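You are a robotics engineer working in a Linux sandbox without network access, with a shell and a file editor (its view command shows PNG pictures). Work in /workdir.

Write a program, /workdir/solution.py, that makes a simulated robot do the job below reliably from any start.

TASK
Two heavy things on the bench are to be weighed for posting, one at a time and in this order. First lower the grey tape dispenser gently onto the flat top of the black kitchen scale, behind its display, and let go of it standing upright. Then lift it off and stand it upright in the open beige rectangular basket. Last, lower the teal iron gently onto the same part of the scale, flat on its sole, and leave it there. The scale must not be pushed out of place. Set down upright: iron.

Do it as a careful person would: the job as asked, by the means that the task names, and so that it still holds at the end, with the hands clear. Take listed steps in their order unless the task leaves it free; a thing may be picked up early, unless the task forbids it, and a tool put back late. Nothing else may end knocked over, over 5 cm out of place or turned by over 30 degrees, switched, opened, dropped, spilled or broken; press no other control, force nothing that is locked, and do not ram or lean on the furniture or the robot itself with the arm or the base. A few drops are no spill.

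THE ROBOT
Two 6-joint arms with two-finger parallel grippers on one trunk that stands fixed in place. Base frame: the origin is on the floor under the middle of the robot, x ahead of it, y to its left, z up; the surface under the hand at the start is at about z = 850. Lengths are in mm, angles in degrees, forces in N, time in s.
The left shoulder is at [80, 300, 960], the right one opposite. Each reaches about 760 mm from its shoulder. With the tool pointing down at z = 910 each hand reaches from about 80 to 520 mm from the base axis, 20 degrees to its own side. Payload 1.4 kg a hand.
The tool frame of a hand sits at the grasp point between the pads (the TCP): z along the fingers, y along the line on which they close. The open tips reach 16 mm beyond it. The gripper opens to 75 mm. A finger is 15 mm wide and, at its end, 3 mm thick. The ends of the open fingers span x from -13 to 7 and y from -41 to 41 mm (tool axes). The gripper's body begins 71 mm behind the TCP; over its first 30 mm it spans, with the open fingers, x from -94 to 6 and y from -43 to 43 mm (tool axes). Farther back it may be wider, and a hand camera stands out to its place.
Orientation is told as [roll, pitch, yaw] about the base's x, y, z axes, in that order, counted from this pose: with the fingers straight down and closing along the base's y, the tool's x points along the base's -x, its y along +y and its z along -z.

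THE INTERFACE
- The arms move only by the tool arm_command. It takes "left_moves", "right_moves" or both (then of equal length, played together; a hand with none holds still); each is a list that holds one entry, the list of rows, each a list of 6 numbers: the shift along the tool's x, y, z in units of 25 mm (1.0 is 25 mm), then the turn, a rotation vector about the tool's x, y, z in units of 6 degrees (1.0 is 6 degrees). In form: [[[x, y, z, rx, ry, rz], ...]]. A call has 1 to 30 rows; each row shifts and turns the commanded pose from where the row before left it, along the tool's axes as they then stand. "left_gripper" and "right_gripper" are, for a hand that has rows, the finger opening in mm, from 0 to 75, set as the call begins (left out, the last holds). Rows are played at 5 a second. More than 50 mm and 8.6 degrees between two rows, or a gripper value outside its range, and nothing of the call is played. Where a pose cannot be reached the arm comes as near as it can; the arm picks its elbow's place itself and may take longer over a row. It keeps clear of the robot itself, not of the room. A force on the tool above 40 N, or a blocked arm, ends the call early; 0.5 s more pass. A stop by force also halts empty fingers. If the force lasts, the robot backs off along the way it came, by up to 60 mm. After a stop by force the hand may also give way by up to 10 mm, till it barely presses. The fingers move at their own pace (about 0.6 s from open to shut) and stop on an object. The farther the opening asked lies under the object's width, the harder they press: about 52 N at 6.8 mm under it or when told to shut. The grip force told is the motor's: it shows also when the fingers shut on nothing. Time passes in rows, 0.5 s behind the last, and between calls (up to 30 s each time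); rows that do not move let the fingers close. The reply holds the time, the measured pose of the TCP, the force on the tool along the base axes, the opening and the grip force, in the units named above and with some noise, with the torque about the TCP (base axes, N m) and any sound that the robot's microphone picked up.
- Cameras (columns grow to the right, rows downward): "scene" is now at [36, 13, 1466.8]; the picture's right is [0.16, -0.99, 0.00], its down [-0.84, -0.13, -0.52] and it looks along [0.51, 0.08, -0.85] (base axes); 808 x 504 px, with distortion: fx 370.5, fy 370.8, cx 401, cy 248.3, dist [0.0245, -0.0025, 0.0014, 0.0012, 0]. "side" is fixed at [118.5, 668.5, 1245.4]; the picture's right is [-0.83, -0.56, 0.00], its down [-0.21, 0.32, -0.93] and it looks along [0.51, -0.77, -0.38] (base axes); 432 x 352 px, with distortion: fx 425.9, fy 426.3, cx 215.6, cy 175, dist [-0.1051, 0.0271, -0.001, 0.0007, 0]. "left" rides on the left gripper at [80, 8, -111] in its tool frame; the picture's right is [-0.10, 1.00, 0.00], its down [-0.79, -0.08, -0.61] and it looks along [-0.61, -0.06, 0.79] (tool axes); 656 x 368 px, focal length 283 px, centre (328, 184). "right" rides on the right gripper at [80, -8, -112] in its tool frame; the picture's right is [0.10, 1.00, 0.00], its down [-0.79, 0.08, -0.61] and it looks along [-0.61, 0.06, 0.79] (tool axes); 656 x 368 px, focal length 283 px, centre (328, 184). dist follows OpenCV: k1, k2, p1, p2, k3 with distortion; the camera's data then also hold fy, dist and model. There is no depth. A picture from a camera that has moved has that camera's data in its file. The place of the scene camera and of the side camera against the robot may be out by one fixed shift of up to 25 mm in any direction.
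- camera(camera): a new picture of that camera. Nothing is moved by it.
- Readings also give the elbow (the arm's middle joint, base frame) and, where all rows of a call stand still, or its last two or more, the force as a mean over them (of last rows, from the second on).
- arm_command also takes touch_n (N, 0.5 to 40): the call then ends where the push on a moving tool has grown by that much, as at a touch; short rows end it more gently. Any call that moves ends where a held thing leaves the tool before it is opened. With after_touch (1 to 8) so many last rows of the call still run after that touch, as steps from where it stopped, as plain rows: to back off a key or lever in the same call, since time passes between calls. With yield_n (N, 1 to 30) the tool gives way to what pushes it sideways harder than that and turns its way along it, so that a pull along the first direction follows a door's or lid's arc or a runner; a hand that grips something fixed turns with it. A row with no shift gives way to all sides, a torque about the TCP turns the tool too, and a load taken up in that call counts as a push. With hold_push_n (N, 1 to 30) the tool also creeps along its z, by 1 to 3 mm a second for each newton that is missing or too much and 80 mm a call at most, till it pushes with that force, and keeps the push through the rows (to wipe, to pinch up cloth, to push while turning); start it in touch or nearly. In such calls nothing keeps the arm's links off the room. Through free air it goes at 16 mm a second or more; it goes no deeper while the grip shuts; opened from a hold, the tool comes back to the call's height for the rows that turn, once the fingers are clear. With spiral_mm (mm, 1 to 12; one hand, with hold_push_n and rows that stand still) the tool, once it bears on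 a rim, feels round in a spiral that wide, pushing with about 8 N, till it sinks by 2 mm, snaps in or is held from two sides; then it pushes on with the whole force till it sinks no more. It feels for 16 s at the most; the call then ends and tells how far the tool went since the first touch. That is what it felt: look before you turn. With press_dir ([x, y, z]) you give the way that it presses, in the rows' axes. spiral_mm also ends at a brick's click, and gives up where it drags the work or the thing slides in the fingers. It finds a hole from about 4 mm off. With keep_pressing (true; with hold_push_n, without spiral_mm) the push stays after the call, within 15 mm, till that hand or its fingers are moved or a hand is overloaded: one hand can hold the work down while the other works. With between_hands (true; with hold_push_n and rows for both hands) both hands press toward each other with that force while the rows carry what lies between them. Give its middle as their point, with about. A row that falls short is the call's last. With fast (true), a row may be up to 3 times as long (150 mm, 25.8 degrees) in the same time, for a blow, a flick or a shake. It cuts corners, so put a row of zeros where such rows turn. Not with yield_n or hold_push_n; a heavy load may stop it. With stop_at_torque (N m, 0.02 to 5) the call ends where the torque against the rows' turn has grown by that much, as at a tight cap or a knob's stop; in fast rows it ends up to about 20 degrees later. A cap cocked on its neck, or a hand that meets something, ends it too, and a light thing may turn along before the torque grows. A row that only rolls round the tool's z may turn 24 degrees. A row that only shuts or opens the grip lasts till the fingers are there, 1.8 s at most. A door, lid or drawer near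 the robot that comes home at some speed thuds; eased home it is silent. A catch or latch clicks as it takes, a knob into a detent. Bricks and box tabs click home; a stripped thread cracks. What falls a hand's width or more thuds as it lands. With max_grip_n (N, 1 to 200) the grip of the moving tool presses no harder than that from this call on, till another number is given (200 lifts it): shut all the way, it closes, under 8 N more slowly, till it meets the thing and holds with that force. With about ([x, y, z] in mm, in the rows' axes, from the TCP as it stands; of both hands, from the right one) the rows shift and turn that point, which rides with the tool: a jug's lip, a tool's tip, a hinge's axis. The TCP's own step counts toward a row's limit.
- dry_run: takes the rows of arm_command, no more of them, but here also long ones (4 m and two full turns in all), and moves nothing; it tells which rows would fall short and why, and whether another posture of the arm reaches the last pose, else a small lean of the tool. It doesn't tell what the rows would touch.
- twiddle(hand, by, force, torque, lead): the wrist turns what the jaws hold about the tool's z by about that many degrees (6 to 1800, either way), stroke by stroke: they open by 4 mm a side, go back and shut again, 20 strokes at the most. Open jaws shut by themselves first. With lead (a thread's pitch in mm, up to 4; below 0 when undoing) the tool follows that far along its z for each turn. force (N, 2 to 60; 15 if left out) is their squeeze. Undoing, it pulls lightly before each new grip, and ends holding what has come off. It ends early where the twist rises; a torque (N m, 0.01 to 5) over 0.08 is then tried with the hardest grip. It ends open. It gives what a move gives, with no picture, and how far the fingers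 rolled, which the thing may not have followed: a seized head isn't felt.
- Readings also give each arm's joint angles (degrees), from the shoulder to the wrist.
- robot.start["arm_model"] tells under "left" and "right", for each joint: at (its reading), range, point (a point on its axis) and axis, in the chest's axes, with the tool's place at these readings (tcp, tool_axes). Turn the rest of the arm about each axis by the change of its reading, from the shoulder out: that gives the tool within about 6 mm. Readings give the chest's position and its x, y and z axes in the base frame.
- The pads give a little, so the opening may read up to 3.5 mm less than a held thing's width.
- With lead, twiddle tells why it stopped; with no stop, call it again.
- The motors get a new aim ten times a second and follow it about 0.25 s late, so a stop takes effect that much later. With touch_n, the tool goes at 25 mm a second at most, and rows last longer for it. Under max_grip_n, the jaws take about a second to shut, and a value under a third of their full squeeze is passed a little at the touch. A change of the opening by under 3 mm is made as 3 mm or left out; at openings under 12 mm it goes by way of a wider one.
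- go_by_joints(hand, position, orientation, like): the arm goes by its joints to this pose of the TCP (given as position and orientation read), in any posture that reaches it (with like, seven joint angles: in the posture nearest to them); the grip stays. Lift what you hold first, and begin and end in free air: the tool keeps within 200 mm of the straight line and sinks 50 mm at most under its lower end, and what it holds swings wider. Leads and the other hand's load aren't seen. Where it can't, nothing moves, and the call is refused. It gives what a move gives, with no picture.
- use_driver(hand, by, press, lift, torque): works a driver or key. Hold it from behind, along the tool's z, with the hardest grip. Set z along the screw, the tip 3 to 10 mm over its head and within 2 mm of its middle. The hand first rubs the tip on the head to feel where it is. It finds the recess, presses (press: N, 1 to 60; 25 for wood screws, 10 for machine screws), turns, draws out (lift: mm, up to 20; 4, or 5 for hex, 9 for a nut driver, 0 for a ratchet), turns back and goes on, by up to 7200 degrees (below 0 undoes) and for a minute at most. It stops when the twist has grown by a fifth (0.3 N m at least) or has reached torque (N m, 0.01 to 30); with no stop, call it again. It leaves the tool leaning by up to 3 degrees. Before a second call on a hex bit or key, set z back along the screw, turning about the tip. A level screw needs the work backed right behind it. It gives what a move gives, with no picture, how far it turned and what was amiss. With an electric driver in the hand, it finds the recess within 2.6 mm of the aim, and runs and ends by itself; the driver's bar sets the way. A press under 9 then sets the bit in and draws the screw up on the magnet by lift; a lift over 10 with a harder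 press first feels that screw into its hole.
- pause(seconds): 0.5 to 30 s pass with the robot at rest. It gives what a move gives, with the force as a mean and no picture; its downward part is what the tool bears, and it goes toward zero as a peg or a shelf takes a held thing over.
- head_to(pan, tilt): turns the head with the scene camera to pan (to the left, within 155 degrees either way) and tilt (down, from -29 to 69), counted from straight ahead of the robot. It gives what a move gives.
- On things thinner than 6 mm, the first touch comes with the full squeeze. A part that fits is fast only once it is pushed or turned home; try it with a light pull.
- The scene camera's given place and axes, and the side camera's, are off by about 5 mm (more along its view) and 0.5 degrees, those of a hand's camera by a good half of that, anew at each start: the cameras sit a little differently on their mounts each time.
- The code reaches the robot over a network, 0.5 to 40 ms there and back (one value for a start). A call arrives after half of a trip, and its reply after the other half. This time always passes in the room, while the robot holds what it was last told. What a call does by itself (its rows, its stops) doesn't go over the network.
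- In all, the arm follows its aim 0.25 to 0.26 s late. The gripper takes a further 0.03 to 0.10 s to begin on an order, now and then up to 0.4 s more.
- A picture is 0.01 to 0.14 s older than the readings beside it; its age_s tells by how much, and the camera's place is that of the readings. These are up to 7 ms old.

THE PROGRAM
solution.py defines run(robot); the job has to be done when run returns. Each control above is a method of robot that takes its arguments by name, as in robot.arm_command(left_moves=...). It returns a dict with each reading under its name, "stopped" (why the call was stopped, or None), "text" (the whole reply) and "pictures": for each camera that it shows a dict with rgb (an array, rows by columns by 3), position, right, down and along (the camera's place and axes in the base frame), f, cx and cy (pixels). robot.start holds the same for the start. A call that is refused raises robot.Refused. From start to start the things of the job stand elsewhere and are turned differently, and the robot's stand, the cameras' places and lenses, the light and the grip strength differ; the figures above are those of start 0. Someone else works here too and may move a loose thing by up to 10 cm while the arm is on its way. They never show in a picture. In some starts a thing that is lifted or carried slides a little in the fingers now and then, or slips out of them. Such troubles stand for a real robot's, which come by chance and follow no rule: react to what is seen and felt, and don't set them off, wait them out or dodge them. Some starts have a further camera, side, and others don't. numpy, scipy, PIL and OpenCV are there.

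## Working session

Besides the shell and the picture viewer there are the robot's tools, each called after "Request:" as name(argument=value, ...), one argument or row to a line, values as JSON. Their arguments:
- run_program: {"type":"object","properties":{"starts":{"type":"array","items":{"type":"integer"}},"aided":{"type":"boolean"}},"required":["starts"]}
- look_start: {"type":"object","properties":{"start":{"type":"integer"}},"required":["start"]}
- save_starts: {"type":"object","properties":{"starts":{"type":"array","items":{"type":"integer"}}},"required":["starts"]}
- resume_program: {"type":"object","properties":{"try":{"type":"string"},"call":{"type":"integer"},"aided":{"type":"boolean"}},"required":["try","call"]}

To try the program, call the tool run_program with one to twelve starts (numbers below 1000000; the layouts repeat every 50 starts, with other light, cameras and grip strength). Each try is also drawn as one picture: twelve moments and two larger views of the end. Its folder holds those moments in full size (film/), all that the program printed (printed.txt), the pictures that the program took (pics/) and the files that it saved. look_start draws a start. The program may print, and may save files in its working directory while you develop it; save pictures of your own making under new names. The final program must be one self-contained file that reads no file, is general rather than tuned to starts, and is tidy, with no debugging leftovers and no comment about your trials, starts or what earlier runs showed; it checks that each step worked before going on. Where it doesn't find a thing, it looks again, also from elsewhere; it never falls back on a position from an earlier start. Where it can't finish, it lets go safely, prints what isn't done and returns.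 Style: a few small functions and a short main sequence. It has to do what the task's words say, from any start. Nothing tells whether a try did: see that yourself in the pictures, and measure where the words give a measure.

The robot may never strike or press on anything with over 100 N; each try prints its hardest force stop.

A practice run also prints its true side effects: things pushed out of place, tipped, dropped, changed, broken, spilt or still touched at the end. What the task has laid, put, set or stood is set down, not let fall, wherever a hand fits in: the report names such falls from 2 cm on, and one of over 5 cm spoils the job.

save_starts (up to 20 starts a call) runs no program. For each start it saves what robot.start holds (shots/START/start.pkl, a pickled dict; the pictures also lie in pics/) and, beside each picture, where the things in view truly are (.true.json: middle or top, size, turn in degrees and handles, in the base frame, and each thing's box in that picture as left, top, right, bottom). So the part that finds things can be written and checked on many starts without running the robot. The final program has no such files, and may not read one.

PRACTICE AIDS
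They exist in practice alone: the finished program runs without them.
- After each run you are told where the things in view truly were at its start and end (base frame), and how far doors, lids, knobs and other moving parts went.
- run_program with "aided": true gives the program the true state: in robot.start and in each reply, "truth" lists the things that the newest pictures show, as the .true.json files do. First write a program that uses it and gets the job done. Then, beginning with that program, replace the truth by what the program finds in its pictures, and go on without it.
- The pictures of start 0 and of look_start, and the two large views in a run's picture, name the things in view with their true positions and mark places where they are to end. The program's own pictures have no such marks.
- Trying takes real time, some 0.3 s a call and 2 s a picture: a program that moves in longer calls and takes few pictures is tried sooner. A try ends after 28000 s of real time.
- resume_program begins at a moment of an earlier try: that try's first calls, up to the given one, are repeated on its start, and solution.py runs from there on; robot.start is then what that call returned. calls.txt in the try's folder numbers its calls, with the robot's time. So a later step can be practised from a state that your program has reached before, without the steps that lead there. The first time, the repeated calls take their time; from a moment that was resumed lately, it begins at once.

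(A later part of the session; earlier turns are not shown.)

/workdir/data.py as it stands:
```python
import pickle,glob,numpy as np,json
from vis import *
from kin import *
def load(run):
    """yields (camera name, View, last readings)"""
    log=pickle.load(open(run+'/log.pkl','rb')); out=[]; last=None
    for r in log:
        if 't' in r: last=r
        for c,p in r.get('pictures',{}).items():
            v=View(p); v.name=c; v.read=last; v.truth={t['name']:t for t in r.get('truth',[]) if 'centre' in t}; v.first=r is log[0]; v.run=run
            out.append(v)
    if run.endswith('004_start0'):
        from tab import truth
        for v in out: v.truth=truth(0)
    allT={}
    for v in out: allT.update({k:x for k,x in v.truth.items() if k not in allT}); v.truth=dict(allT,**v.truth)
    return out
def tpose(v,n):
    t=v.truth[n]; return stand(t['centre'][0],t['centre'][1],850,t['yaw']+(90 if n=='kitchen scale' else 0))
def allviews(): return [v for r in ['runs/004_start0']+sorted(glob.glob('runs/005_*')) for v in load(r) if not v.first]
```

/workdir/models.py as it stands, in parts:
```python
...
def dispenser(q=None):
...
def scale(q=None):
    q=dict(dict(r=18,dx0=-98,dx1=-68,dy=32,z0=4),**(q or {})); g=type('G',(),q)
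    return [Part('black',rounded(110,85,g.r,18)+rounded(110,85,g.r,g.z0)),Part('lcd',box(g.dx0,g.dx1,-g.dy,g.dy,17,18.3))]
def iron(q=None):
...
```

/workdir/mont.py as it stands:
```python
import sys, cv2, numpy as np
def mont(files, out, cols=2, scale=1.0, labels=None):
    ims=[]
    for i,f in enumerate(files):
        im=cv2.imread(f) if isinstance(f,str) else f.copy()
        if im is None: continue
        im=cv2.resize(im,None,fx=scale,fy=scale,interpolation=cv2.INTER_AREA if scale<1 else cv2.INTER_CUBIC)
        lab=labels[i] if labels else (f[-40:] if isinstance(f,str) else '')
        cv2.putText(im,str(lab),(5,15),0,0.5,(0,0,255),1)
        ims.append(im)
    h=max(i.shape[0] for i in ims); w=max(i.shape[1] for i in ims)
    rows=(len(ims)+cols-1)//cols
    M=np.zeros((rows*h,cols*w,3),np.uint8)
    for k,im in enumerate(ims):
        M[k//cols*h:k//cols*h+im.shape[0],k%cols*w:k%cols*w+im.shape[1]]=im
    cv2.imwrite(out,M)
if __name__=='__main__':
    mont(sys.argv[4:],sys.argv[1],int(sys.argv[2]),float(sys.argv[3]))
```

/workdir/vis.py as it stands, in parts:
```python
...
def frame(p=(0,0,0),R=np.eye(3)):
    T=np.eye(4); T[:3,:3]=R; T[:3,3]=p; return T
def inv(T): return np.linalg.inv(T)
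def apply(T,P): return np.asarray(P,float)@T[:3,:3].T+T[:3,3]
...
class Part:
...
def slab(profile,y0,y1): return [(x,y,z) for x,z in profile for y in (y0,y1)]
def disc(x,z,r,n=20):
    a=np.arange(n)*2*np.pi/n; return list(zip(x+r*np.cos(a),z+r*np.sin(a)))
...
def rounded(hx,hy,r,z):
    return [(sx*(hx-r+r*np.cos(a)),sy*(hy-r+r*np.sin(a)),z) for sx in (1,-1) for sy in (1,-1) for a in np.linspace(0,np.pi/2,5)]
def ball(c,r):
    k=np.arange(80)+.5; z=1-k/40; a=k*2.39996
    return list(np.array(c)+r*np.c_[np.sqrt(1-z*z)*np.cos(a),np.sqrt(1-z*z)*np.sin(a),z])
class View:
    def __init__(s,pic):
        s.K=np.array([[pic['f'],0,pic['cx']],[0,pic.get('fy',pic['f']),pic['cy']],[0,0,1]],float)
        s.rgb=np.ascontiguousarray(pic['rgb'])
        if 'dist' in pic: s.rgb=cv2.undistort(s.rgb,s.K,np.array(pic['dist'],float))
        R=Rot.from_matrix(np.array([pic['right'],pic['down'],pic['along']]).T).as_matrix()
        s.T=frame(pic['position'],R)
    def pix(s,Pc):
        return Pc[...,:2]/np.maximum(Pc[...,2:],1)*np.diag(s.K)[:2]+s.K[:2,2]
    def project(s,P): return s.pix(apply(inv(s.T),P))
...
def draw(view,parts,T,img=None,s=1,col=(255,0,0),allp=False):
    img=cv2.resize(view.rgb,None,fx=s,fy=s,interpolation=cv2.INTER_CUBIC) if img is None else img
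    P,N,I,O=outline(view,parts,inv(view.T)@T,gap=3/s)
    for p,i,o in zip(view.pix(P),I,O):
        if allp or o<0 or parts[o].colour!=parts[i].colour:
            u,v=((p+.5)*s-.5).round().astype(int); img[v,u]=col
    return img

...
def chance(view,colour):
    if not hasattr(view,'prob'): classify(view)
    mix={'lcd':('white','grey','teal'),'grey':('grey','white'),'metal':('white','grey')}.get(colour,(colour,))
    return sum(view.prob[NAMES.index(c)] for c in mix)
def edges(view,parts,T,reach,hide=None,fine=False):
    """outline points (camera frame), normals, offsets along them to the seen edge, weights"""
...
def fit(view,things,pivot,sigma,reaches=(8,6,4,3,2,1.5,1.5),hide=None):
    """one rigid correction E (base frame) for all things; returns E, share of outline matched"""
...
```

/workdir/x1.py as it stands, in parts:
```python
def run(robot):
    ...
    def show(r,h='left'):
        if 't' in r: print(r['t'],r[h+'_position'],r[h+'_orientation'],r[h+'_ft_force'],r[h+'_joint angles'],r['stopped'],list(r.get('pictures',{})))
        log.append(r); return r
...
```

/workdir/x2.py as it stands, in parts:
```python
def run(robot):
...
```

View /workdir/tmp/m1.png

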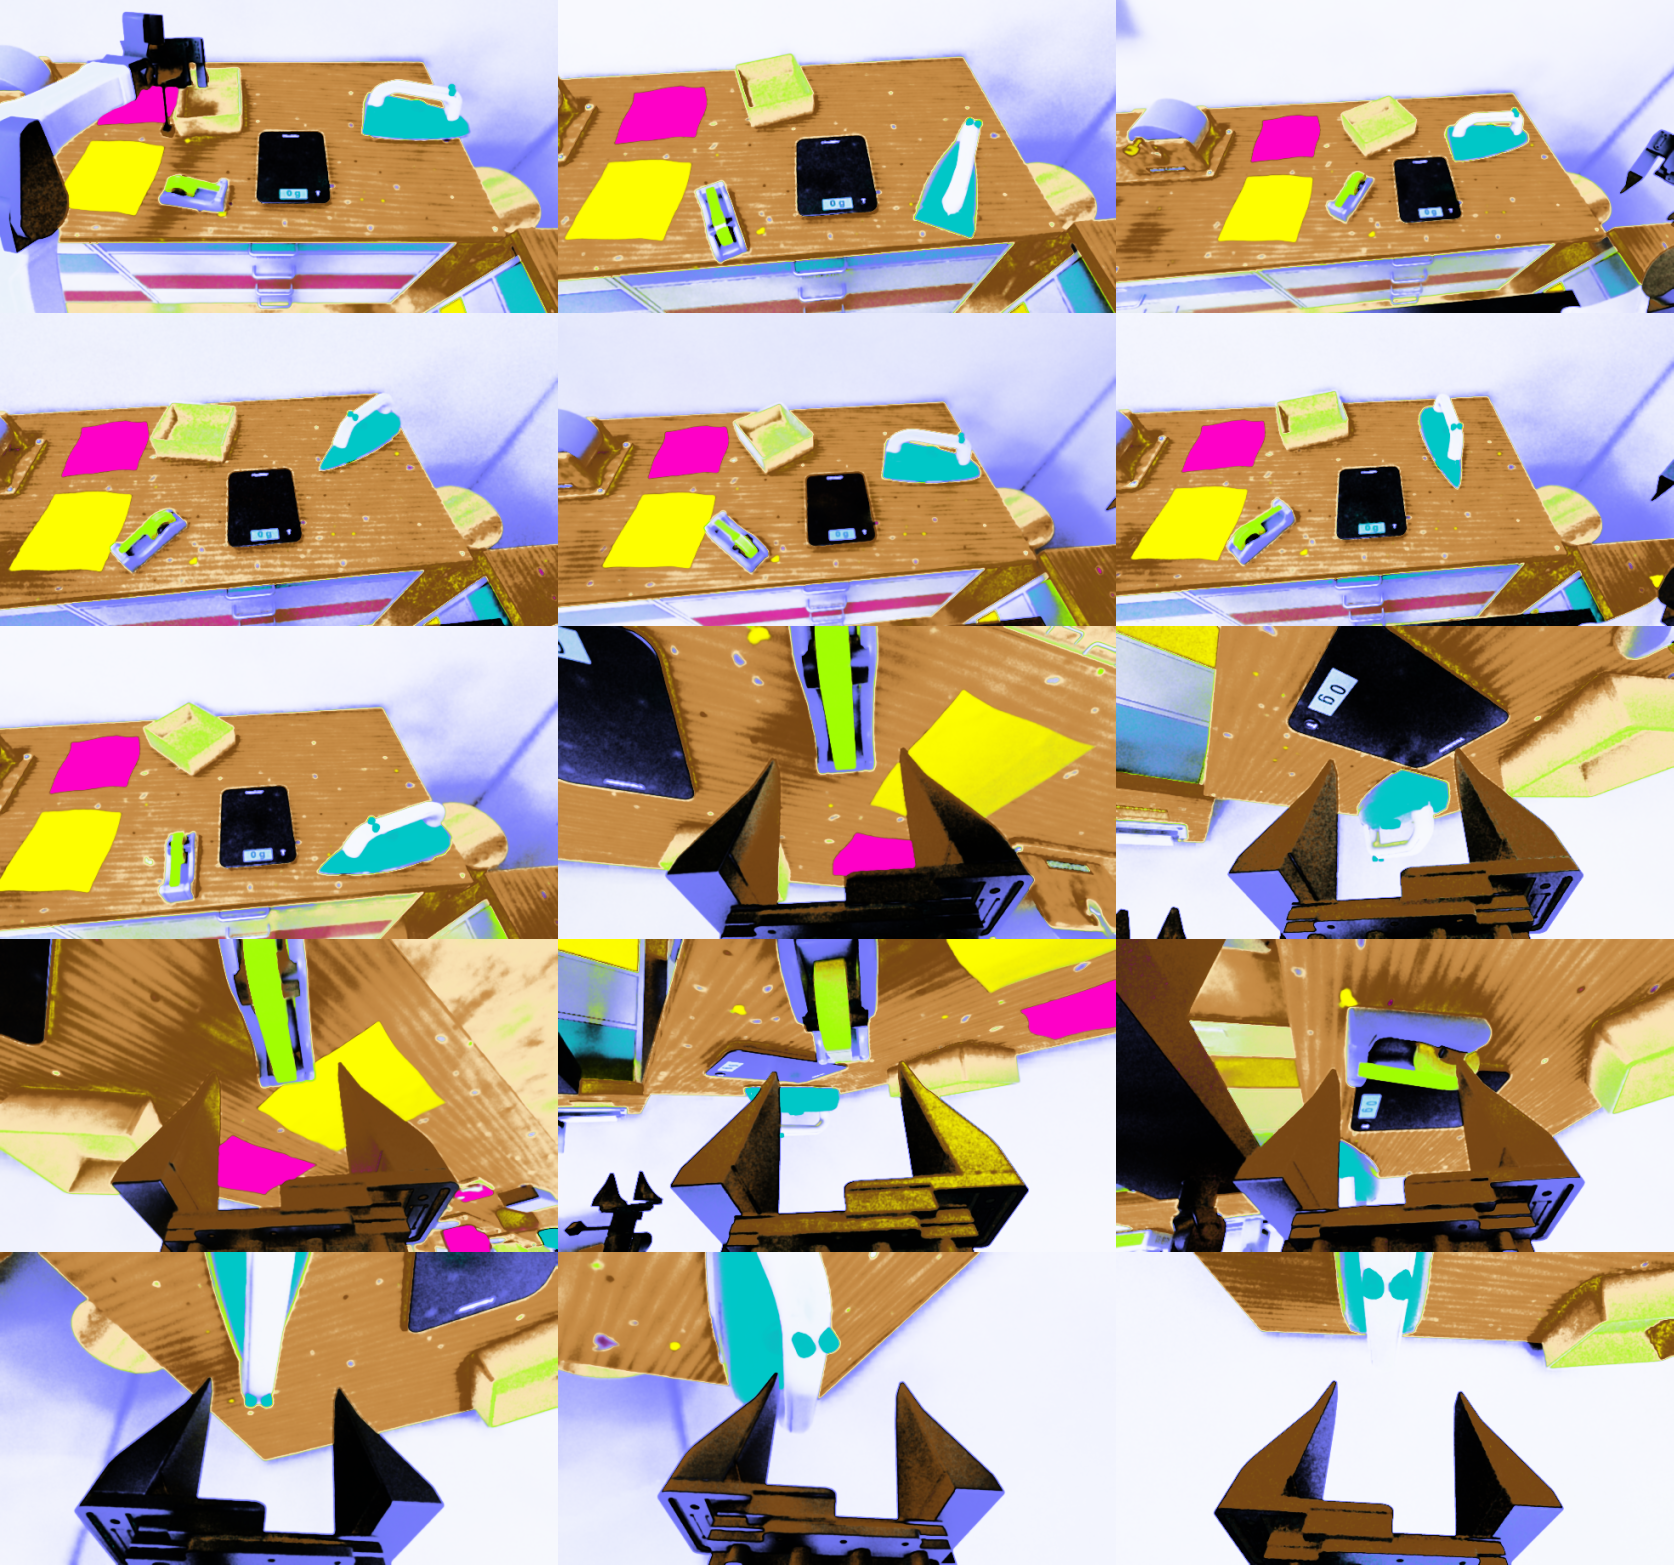

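```bash
cd /workdir; python3 - <<'E'
s=open('vis.py').read()
s=s.replace("mix={'lcd':('white','grey','teal'),'grey':('grey','white'),'metal':('white','grey')}","mix={'lcd':('white','grey','teal'),'grey':('grey','white'),'beige':('beige','tape'),'scale':('black','grey') if view.near else ('black',)}")
s=s.replace("        if 'dist' in pic:","        s.near='dist' not in pic\n        if 'dist' in pic:")
open('vis.py','w').write(s)
s=open('models.py').read()
s=s.replace("Part('black',rounded(110","Part('scale',rounded(110")
open('models.py','w').write(s)
E
cat > calib.py <<'E'
from data import *
from models import *
from scipy.optimize import least_squares
from scipy.sparse import lil_matrix
np.set_printoptions(precision=1,suppress=True,linewidth=200)
def fingers(v):
    if not v.near: return None
    g=cv2.GaussianBlur(v.rgb.max(2),(0,0),1)<75; g[:125]=0
    n,lab=cv2.connectedComponents(g.astype(np.uint8)); m=lab==lab[350,330]
    box=np.zeros_like(m); box[135:,100:580]=1
    return cv2.dilate((m&box).astype(np.uint8),np.ones((9,9),np.uint8))>0
def initial(v,name,parts):
    T=tpose(v,name); v.hide=fingers(v)
    if v.near: E,sc,rms=fit(v,[(parts,T)],v.read[v.name+'_position'],[10,10,10,4,4,4],(20,14,10,8,6,4,3,2,1.5,1.5),v.hide)
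    else: E,sc,rms=fit(v,[(parts,T)],T[:3,3],[20,20,8,.3,.3,.5],(10,6,4,3,2,1.5,1.5))
    return E@T,sc,rms
def sd(view,part,C,uv):
    h=cv2.convexHull(view.pix(apply(C,part.pts)).astype(np.float32),returnPoints=False)[:,0]; q=view.pix(apply(C,part.pts))[h]
    e=np.roll(q,-1,0)-q; L=np.linalg.norm(e,axis=1); k=L>1e-3; n=(e[k]/L[k,None])[:,::-1]*[1,-1]
    return (uv@n.T-(q[k]*n).sum(1)).max(1)
def refine(items,make,q,rounds=3,prior=6):
    keys=list(q); q0=np.array([q[k] for k in keys],float)
    for rd in range(rounds):
        parts=make(q); obs=[]
        for it in items:
            v,T=it
            P,N,d,w,I=edges(v,parts,T,3 if rd<rounds-1 else 1.9,v.hide,True); k=w>.5
            obs.append((v.pix(P[k])+d[k,None]*N[k],I[k]))
        n=len(keys); cache={}
        def tw(x,T): return frame(T[:3,3]+x[:3],Rot.from_rotvec(x[3:]/100).as_matrix()@T[:3,:3])
        def res(x):
            key=x[:n].tobytes()
            if key not in cache: cache.clear(); cache[key]=make(dict(zip(keys,x[:n])))
            ps=cache[key]; out=[(x[:n]-q0)/prior]
            for j,((v,T),(uv,I)) in enumerate(zip(items,obs)):
                xx=x[n+6*j:n+6*j+6]; C=inv(v.T)@tw(xx,T); r=np.zeros(len(I))
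                for i in set(I): r[I==i]=sd(v,ps[i],C,uv[I==i])
                out+=[r,xx/(np.array([5,5,5,2,2,2]) if v.near else np.array([5,5,1,.05,.05,.2]))]
            return np.concatenate(out)
        x0=np.r_[[q[k] for k in keys],np.zeros(6*len(items))]
        S=lil_matrix((len(res(x0)),len(x0))); S[:,:n]=1; a=n
        for j,(uv,I) in enumerate(obs): S[a:a+len(I)+6,n+6*j:n+6*j+6]=1; a+=len(I)+6
        x=x0
        from scipy.optimize._numdiff import approx_derivative
        for _ in range(3):
            r=res(x); J=approx_derivative(res,x,method='2-point',abs_step=.05,sparsity=S).toarray(); W=1/(1+r**2)
            x=x-np.linalg.solve(J.T@(J*W[:,None])+np.eye(len(x))*.05,J.T@(W*r))
        q=dict(zip(keys,x[:n])); items=[(v,tw(x[n+6*j:n+6*j+6],T)) for j,(v,T) in enumerate(items)]
        print(rd,'rms',np.sqrt(np.mean(np.minimum(res(x)**2,4))),{k:round(float(a),1) for k,a in q.items()},flush=True)
    return q,items
def err(v,T,name):
    E=T@inv(tpose(v,name)); p=np.array(v.read[v.name+'_position']) if v.near else T[:3,3]
    return apply(E,p)-p,np.degrees(Rot.from_matrix(E[:3,:3]).as_rotvec())
E
cat > c1.py <<'E'
from calib import *
from mont import mont
V=allviews(); items=[]
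for v in V:
    if v.name not in('left','scene'): continue
    uv=v.project(tpose(v,'tape dispenser')[:3,3]+[0,0,40])
    if not(50<uv[0]<600 and -20<uv[1]<(200 if v.near else 500)) or apply(inv(v.T),tpose(v,'tape dispenser')[:3,3])[2]<60: continue
    T,sc,rms=initial(v,'tape dispenser',dispenser())
    if sc>.25: items.append((v,T))
print(len(items))
q,items=refine(items,dispenser,dict(tw=-62,th=56,k1x=-48,k1z=36,k2x=-35,dz=30,k3x=0,h0=28,h1=40,hz=44,rz=26,rx=33,rr=30,hr=15,hy=21,ry=9.5,fl=14,tz=54,bz=22),4)
for v,T in items: print(v.run[-7:],v.name,*err(v,T,'tape dispenser'),np.array(v.read['left_joint angles']) if v.near else '')
ims=[]
for v,T in items:
    if v.near:
        u=v.project(T[:3,3]+[0,0,35]).astype(int); im=draw(v,dispenser(q),T,s=2); x=np.clip(u[0]*2-260,0,790); ims.append(im[:380,x:x+520,::-1])
mont(ims[:12],'tmp/m1.png',4,.9)
E
time python3 c1.py
```

```text
30
0 rms 0.8560817285208587 {'tw': -62.9, 'th': 53.9, 'k1x': -48.9, 'k1z': 32.5, 'k2x': -36.0, 'dz': 30.9, 'k3x': -7.6, 'h0': 31.6, 'h1': 42.1, 'hz': 46.1, 'rz': 25.3, 'rx': 30.0, 'rr': 32.0, 'hr': 15.0, 'hy': 22.9, 'ry': 9.8, 'fl': 14.0, 'tz': 55.0, 'bz': 20.9}
1 rms 0.6261010489955194 {'tw': -63.0, 'th': 53.2, 'k1x': -49.1, 'k1z': 32.8, 'k2x': -36.9, 'dz': 31.2, 'k3x': -12.6, 'h0': 30.7, 'h1': 42.7, 'hz': 47.5, 'rz': 25.1, 'rx': 28.3, 'rr': 33.8, 'hr': 16.0, 'hy': 23.4, 'ry': 9.9, 'fl': 14.0, 'tz': 55.2, 'bz': 20.2}
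2 rms 0.5461839344118119 {'tw': -63.5, 'th': 52.8, 'k1x': -49.5, 'k1z': 33.1, 'k2x': -37.8, 'dz': 31.0, 'k3x': -14.1, 'h0': 29.1, 'h1': 44.0, 'hz': 47.3, 'rz': 25.3, 'rx': 28.1, 'rr': 34.1, 'hr': 16.3, 'hy': 23.4, 'ry': 9.9, 'fl': 14.0, 'tz': 55.3, 'bz': 20.1}
3 rms 0.4984647747830258 {'tw': -63.2, 'th': 52.4, 'k1x': -49.5, 'k1z': 33.0, 'k2x': -38.0, 'dz': 30.9, 'k3x': -14.4, 'h0': 28.0, 'h1': 44.6, 'hz': 47.2, 'rz': 25.4, 'rx': 28.2, 'rr': 34.1, 'hr': 16.4, 'hy': 23.4, 'ry': 9.9, 'fl': 14.0, 'tz': 55.4, 'bz': 20.3}
_start0 scene [ 8.5 15.  -8. ] [-0.  -0.  -0.1] 
_start0 left [ 3.9 -0.8  1. ] [ 2.2  1.4 -5.6] [14.7 27.9  0.  69.1 82.6 89.9 14.3]
_start0 left [ 3.9 -6.4  1.7] [ 2.9  1.4 -6. ] [ 27.   25.6   0.   73.7  81.1  89.9 -62.6]
_start0 left [-1.1  3.9 -0.2] [-0.3  1.4 -5.6] [ 13.7  22.6   0.   78.1  79.9  90.  103.3]
_start0 left [ 4.8 -2.4 -0.7] [ 3.7  0.7 -5.2] [20.7 12.   0.  87.1 61.6 90.1  1.3]
_start0 left [ 6.1 -1.6 -0.9] [ 5.2  1.  -3.7] [ 21.   -4.5   0.  119.7  25.1  90.6   1.2]
_start0 scene [ 7.2 15.  -4.1] [ 0.  -0.  -0.2] 
_start0 scene [ 8.8 15.7 -8.4] [-0.  -0.  -0.1] 
_start0 scene [ 9.1 15.3 -9. ] [-0.  -0.  -0.1] 
_start1 scene [17.4  8.3 -4.7] [ 0.1  0.  -0.3] 
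_start1 left [ 4.7  2.6 -2.7] [ 0.5  1.5 -0.1] [17.6 19.1  0.  81.5 70.9 96.1 38.1]
_start1 left [ 6.8  2.5 -0.2] [-0.4  0.   0.2] [ 39.5  -7.1   0.  122.3  38.9 127.4  51.4]
_start1 left [ 6.2 -1.4 -2.1] [ 0.2  1.4 -0.4] [ 15.    5.5   0.  101.7  55.8  79.1 -32.4]
start12 scene [-1.8 14.  -1.3] [-0.  0.  0.] 
start12 left [ 0.7 -4.6 -4.7] [ 2.6  1.4 -1.8] [ 26.9  38.7   0.   54.2  81.5  71.1 -74.1]
_start2 scene [ 4.7 -3.9  2.3] [-0.  -0.   0.2] 
_start2 left [-2.2  0.8 -0.2] [0.1 1.  3.4] [ 10.3  12.7   0.   89.2  68.8  84.2 -35.1]
_start2 left [ 0.5 -1.5 -1.3] [-0.9  1.9  2.6] [-12.9 -14.9   0.  128.6  39.2  53.1 -49.4]
_start2 left [-0.2  3.1 -2.9] [-1.9 -1.7  2. ] [ 13.8   0.    0.  107.3  56.2 102.1  35.9]
_start4 scene [-7.   3.5 -2.6] [0.  0.  0.1] 
_start4 left [ 9.8  3.  -5.2] [-1.7  0.7  3.9] [16.2 12.3  0.  89.7 72.5 98.5 63.6]
_start4 left [10.   3.6 -1. ] [-2.8 -1.2  2.8] [ 44.7   9.1   0.  104.5  69.6 134.5  93.9]
_start4 left [ 6.2 -5.1 -4.4] [-2.2  0.8  3.6] [ 18.2  -2.1   0.  109.9  52.9  88.9  -3.5]
_start6 scene [22.1 15.  -2. ] [ 0.   0.  -0.2] 
_start6 left [ 4.8 -3.3 -3.6] [1.3 0.5 1.3] [  9.3  11.4   0.   91.   68.4  84.5 -33.8]
_start6 left [ 6.2 -3.5 -0.8] [0.6 0.9 1. ] [-14.6 -16.7   0.  130.2  39.2  53.1 -48.8]
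_start7 scene [-5.1  8.  -4.2] [ 0.  -0.   0.2] 
_start7 left [-5.   7.5 -8.9] [-2.1  4.7  3.5] [23.  14.1  0.  87.7 68.1 93.6 23.3]
_start7 left [ 14.5   4.6 -20.5] [-3.1  4.9  1.6] [ 40.9 -21.6   0.  134.4  30.3 117.7  31.9]
_start7 left [  8.5   6.6 -22.5] [-2.2  5.1  2.4] [36.6  7.3  0.  97.2 45.8 89.5 -0.3]
real	0m16.468s
user	0m17.240s
sys	0m0.721s
```

View /workdir/tmp/m1.png

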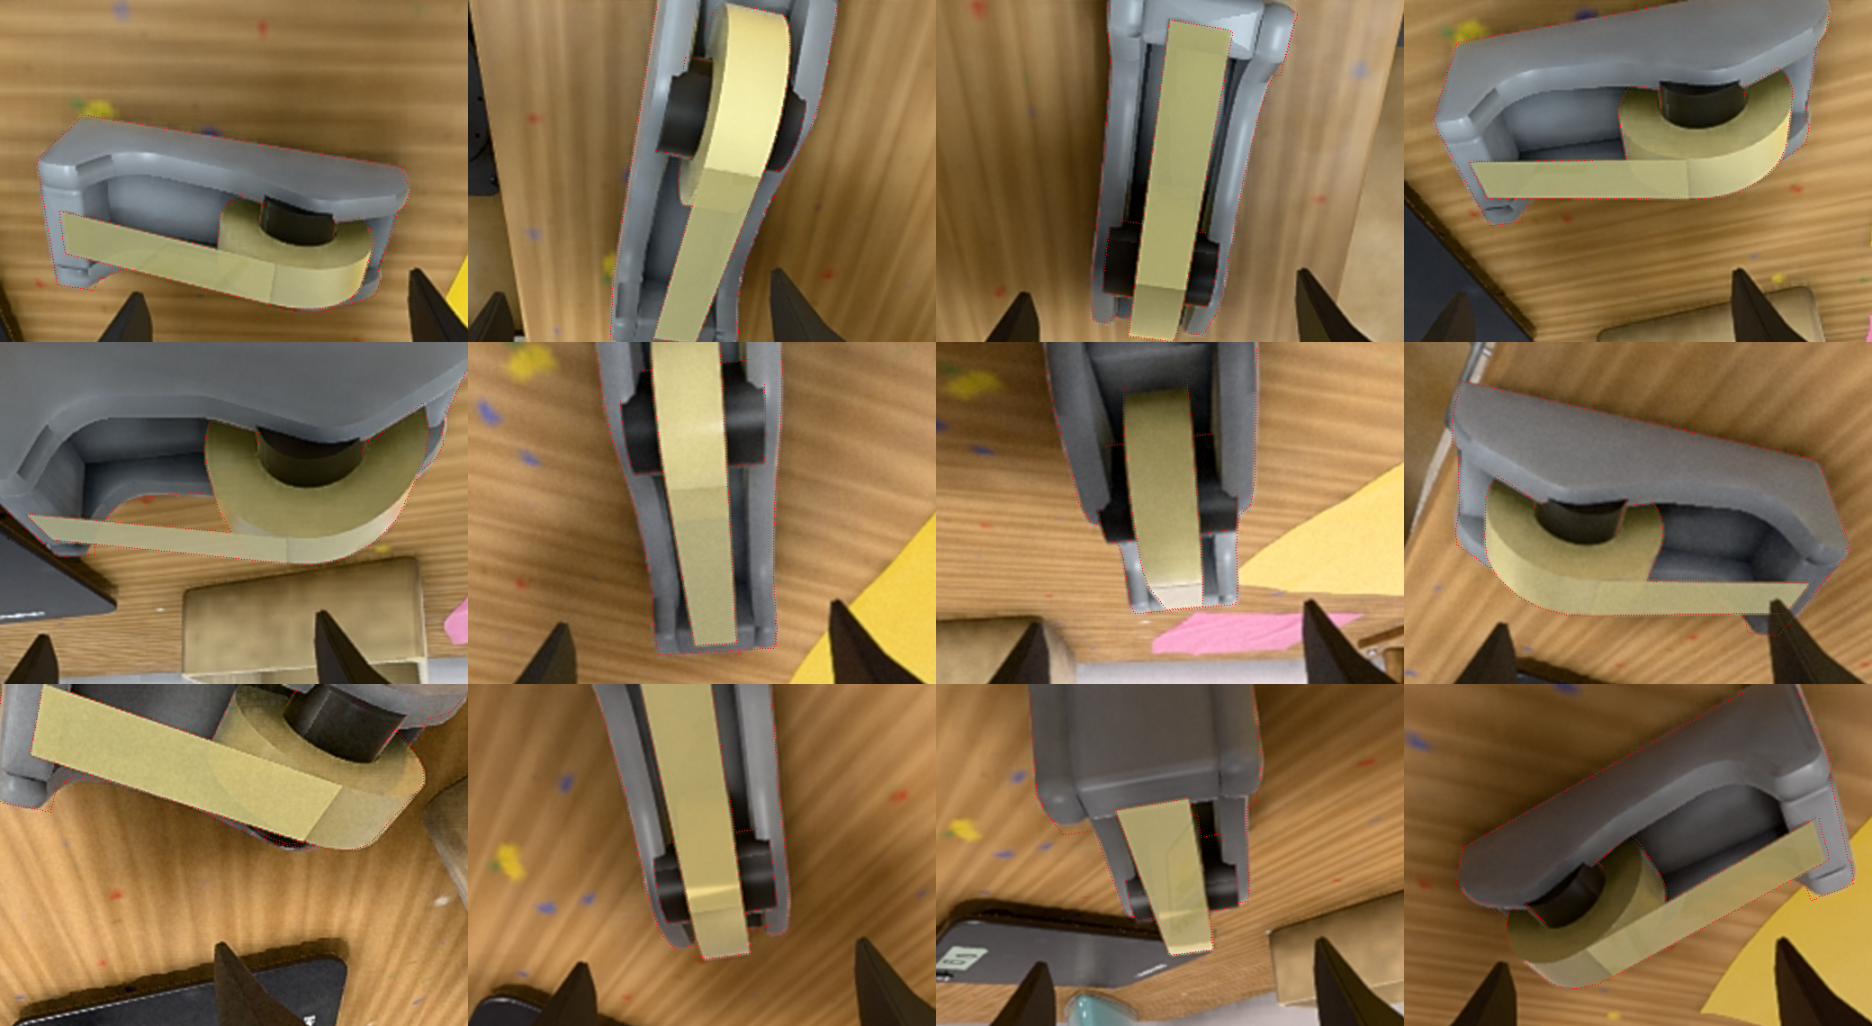

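```bash
cd /workdir; cat > models.py <<'E'
from vis import *
def dispenser(q=None):
    P=[]; a,b=74.3,28.4
    for y in ((20,b),(-b,-20)):
        P+=[Part('grey',slab([(-a,.6),(-a,52),(-63,52),(-49,33),(-49,.6)],*y)),
            Part('grey',slab([(-a,.6),(-a,31),(28,31),(28,.6)],*y)),
            Part('grey',slab([(-14,.6),(-14,31),(28,47),(44,47),(a,25),(a,.6)],*y))]
    P+=[Part('grey',box(-74,74,-28,28,.7,14)),Part('grey',box(-74,-58,-20,20,1,55)),Part('grey',box(66,74,-28,28,1,20)),
        Part('tape',slab(disc(28,38,34),-9.8,9.8)),Part('tape',slab([(-68,56),(-68,55.5),(23,71.5),(23,71)],-9.8,9.8)),
        Part('black',slab(disc(28,38,16.3,12),-23.3,23.3))]
    return P
def scale(q=None):
    q=dict(dict(r=18,dx0=-98,dx1=-68,dy=32,z0=4,z1=18),**(q or {})); g=type('G',(),q)
    return [Part('scale',rounded(110,85,g.r,g.z1)+rounded(110,85,g.r,g.z0)),Part('lcd',box(g.dx0,g.dx1,-g.dy,g.dy,17,18.8))]
IQ=dict(hr=15,hy=15,hz=129,f0=-66,f1=-56,r0=112,r1=104,r2=75,r1z=108,f2=-40,f1z=118,side=25,z0=6,xn=-138,xh=139,
  w0=3,w1=22,w2=40,w3=52,w4=57,w5=57,w6=52,u0=3,u1=16,u2=29,u3=37,u4=41,u5=41,u6=37,t0=30,t1=45,t2=60,t3=70,t4=72,t5=70,t6=62,xnt=-130,xht=133,bx=-42,by=8,bz=146)
def iron(q=None):
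    q=dict(IQ,**(q or {})); g=type('G',(),q)
    xs=[g.xn,-110,-70,-20,40,90,g.xh]; xt=[g.xnt,-105,-67,-20,40,90,g.xht]; pts=[]
    for i in range(7):
        for s in (1,-1): pts+=[(xs[i],s*q['w%d'%i],g.z0),(xt[i],s*q['u%d'%i],q['t%d'%i])]
    line=[(g.f0,0,50),(g.f1,0,g.f1z),(g.f2,0,g.hz),(g.r2,0,g.hz),(g.r1,0,g.r1z),(g.r0,0,50)]
    r=np.array([g.hr,g.hy,g.hr])
    return [Part('teal',pts)]+[Part('white',ball(a,r)+ball(b,r)) for a,b in zip(line,line[1:])]+[Part('teal',box(g.bx-4,g.bx+4,s*g.by-4,s*g.by+4,140,g.bz+4)) for s in (1,-1)]
def basket(q=None):
    q=dict(dict(r=10,hx=100,hy=85,bx=100,by=85,h=70),**(q or {})); g=type('G',(),q)
    return [Part('beige',rounded(g.bx,g.by,g.r,0)+rounded(g.hx,g.hy,g.r,g.h))]
E
cat > c2.py <<'E'
from calib import *
from mont import mont
import sys
V=allviews()
name,make,q0={'s':('kitchen scale',scale,dict(r=18,dx0=-98,dx1=-68,dy=32,z0=4)),'i':('iron',iron,{k:x for k,x in IQ.items() if k not in('side','hz')}),'b':('scrap basket',basket,dict(r=10,hx=100,hy=85,bx=100,by=85))}[sys.argv[1]]
items=[]
for v in V:
    if v.name=='side' or name not in v.truth: continue
    uv=v.project(tpose(v,name)[:3,3]+[0,0,40])
    if not(80<uv[0]<(580 if v.near else 700) and 0<uv[1]<(170 if v.near else 500)) or apply(inv(v.T),tpose(v,name)[:3,3])[2]<60: continue
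    T,sc,rms=initial(v,name,make())
    if sc>.25: items.append((v,T))
print(len(items))
q,items=refine(items,make,q0,4,4)
if len(sys.argv)>2:
  for v,T in items: print(v.run[-7:],v.name,*err(v,T,name))
ims=[]
for v,T in items:
    u=v.project(T[:3,3]+[0,0,35]).astype(int)
    if v.near: im=draw(v,make(q),T,s=1.5); x=np.clip(int(u[0]*1.5)-260,0,460); ims.append(im[:340,x:x+520,::-1])
mont(ims[::max(1,len(ims)//8)][:8],'tmp/m_%s.png'%sys.argv[1],4,.9)
E
python3 c2.py s | tail -1; python3 c2.py b 1| tail -22; python3 c2.py i 1| tail -32; python3 mont.py tmp/m1.png 1 1 tmp/m_i.png tmp/m_b.png
```

```text
3 rms 0.2482654427121709 {'r': 18.8, 'dx0': -98.4, 'dx1': -73.6, 'dy': 31.4, 'z0': 15.9}
_start0 scene [10.6 14.  -2.1] [ 0.   0.  -0.4]
_start0 scene [12.5 14.1 -3.4] [ 0.   0.  -0.2]
_start0 left [ 4.1  1.8 -1.9] [ 5.2  0.3 -2.7]
_start0 scene [ 7.6 12.6  0.1] [ 0.   0.  -0.1]
_start0 scene [ 8.7 16.2 -1.2] [ 0.  0. -0.]
_start1 scene [9.6 1.8 6. ] [0. 0. 0.]
_start1 left [14.5  2.7  1.5] [-0.2  0.4  0.6]
start12 scene [ 4.4 14.1 -1.6] [0. 0. 0.]
start12 left [  5.2 -14.8  -1.4] [0.4 1.  0.7]
start12 left [10.4  1.  -4.3] [ 0.2  0.5 -0.9]
start12 left [ 8.5 -4.1 -3.8] [-0.4  1.1 -2. ]
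_start2 left [-0.3  1.5 -0.6] [-1.1  2.2  2.8]
_start2 left [  3.3 -11.7  -3. ] [-0.7  1.   5.5]
_start4 left [  4.2 -15.   -1. ] [-1.8  0.2  4.2]
_start6 scene [15.6 12.   2.1] [ 0.   0.  -0.1]
_start6 left [11.7 -0.4 -5.1] [0.3 0.3 1.2]
_start6 left [-0.2  5.2  0.2] [-1.1 -0.3  1.4]
_start6 left [7.8 0.9 2.4] [-1.1  0.   1.1]
_start6 right [-7.2  5.8 -2.5] [-0.7 -0.7  1.7]
_start7 scene [-0.4  8.6 -3.5] [-0.   0.   0.1]
_start7 left [ -2.1  16.5 -11.4] [-2.2  6.8  1.5]
_start7 left [  6.2  -2.5 -15. ] [-3.8  5.   1.7]
21
0 rms 1.2230596149668371 {'hr': 15.6, 'hy': 15.2, 'f0': -73.2, 'f1': -59.5, 'r0': 118.8, 'r1': 111.2, 'r2': 80.9, 'r1z': 108.4, 'f2': -43.3, 'f1z': 118.1, 'z0': 7.3, 'xn': -140.8, 'xh': 135.7, 'w0': 3.5, 'w1': 17.7, 'w2': 32.5, 'w3': 44.1, 'w4': 54.9, 'w5': 57.4, 'w6': 57.8, 'u0': 3.1, 'u1': 5.0, 'u2': 24.4, 'u3': 38.2, 'u4': 39.6, 'u5': 38.6, 'u6': 43.8, 't0': 33.7, 't1': 56.9, 't2': 64.2, 't3': 63.8, 't4': 66.5, 't5': 68.4, 't6': 63.4, 'xnt': -131.5, 'xht': 132.4, 'bx': -42.9, 'by': 8.3, 'bz': 145.4}
1 rms 1.055741118455484 {'hr': 16.2, 'hy': 15.2, 'f0': -77.3, 'f1': -61.0, 'r0': 122.5, 'r1': 114.4, 'r2': 83.5, 'r1z': 108.2, 'f2': -45.1, 'f1z': 117.9, 'z0': 7.8, 'xn': -144.6, 'xh': 134.3, 'w0': 2.2, 'w1': 17.7, 'w2': 31.3, 'w3': 44.3, 'w4': 54.1, 'w5': 58.1, 'w6': 59.0, 'u0': 2.8, 'u1': 2.5, 'u2': 19.4, 'u3': 37.5, 'u4': 40.0, 'u5': 38.7, 'u6': 45.6, 't0': 35.4, 't1': 59.9, 't2': 67.1, 't3': 61.1, 't4': 64.0, 't5': 66.6, 't6': 61.7, 'xnt': -130.8, 'xht': 134.7, 'bx': -43.6, 'by': 8.4, 'bz': 145.8}
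2 rms 0.9456256464997034 {'hr': 16.7, 'hy': 15.2, 'f0': -80.1, 'f1': -62.1, 'r0': 123.2, 'r1': 114.8, 'r2': 84.0, 'r1z': 108.0, 'f2': -46.0, 'f1z': 117.7, 'z0': 8.1, 'xn': -143.2, 'xh': 133.8, 'w0': 2.9, 'w1': 17.5, 'w2': 30.8, 'w3': 44.3, 'w4': 53.7, 'w5': 57.7, 'w6': 58.6, 'u0': 3.0, 'u1': 0.3, 'u2': 16.0, 'u3': 33.8, 'u4': 37.1, 'u5': 37.2, 'u6': 46.9, 't0': 36.0, 't1': 62.7, 't2': 69.1, 't3': 62.8, 't4': 65.5, 't5': 67.0, 't6': 60.1, 'xnt': -131.0, 'xht': 135.8, 'bx': -44.4, 'by': 8.3, 'bz': 145.7}
3 rms 0.8059042897159295 {'hr': 16.7, 'hy': 15.2, 'f0': -81.3, 'f1': -62.6, 'r0': 122.6, 'r1': 114.6, 'r2': 83.9, 'r1z': 108.1, 'f2': -46.7, 'f1z': 117.9, 'z0': 8.4, 'xn': -145.8, 'xh': 133.2, 'w0': 1.3, 'w1': 16.8, 'w2': 30.5, 'w3': 43.8, 'w4': 52.8, 'w5': 57.2, 'w6': 58.2, 'u0': 2.8, 'u1': 1.2, 'u2': 15.7, 'u3': 31.9, 'u4': 36.4, 'u5': 36.5, 'u6': 47.3, 't0': 39.0, 't1': 61.7, 't2': 69.0, 't3': 64.1, 't4': 65.9, 't5': 67.6, 't6': 59.0, 'xnt': -129.1, 'xht': 135.8, 'bx': -44.9, 'by': 8.2, 'bz': 145.7}
_start0 scene [ 9.9 10.7 -3.1] [-0.  -0.  -0.1]
_start0 scene [ 9.9 10.8 -3.1] [-0.  -0.  -0.2]
_start0 scene [ 9.7 10.9 -3.1] [-0.  -0.  -0.1]
_start0 scene [ 9.7 10.9 -3.1] [-0.  -0.  -0.1]
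_start1 scene [11.9 -2.   0.3] [ 0.  -0.   0.3]
_start1 right [-11.5  -1.6  -0.3] [ 1.7  0.1 -0.8]
_start1 right [10.  -2.6 -4.6] [2.4 7.  2.5]
start12 scene [ 4.7 11.6 -6.3] [ 0.  -0.  -0.1]
start12 right [  9.3 -11.4  11.2] [ 0.1 -1.9  0.8]
start12 right [10.   3.8  1.1] [-0.3 -2.7  0.2]
start12 right [14.6  1.7 11.6] [-0.7 -3.6 -0.6]
_start2 scene [ 17.  -18.7   3.4] [-0.  -0.   0.4]
_start2 right [11.7 -5.7 35.2] [ 4.8 -0.9  5.4]
_start4 scene [-4.2 -3.4  0.1] [ 0.  -0.  -0.6]
_start4 right [ 5.8  2.6 -2.1] [-1.   3.9 -3.2]
_start4 right [10.9 -1.3 -8.2] [ 1.7  0.7 -1.9]
_start4 right [ 5.7  3.8 -8.4] [ 0.7 -0.4 -2.1]
_start6 scene [19.7 10.8  2.9] [-0.  -0.  -0.2]
_start7 scene [-3.5 -4.  -1. ] [ 0.  -0.  -0.1]
_start7 right [ 5.8 -2.2  7.9] [-0.3 -0.3  3.3]
_start7 right [-2.3 -3.8  2.1] [ 0.6 -6.8  4. ]
```

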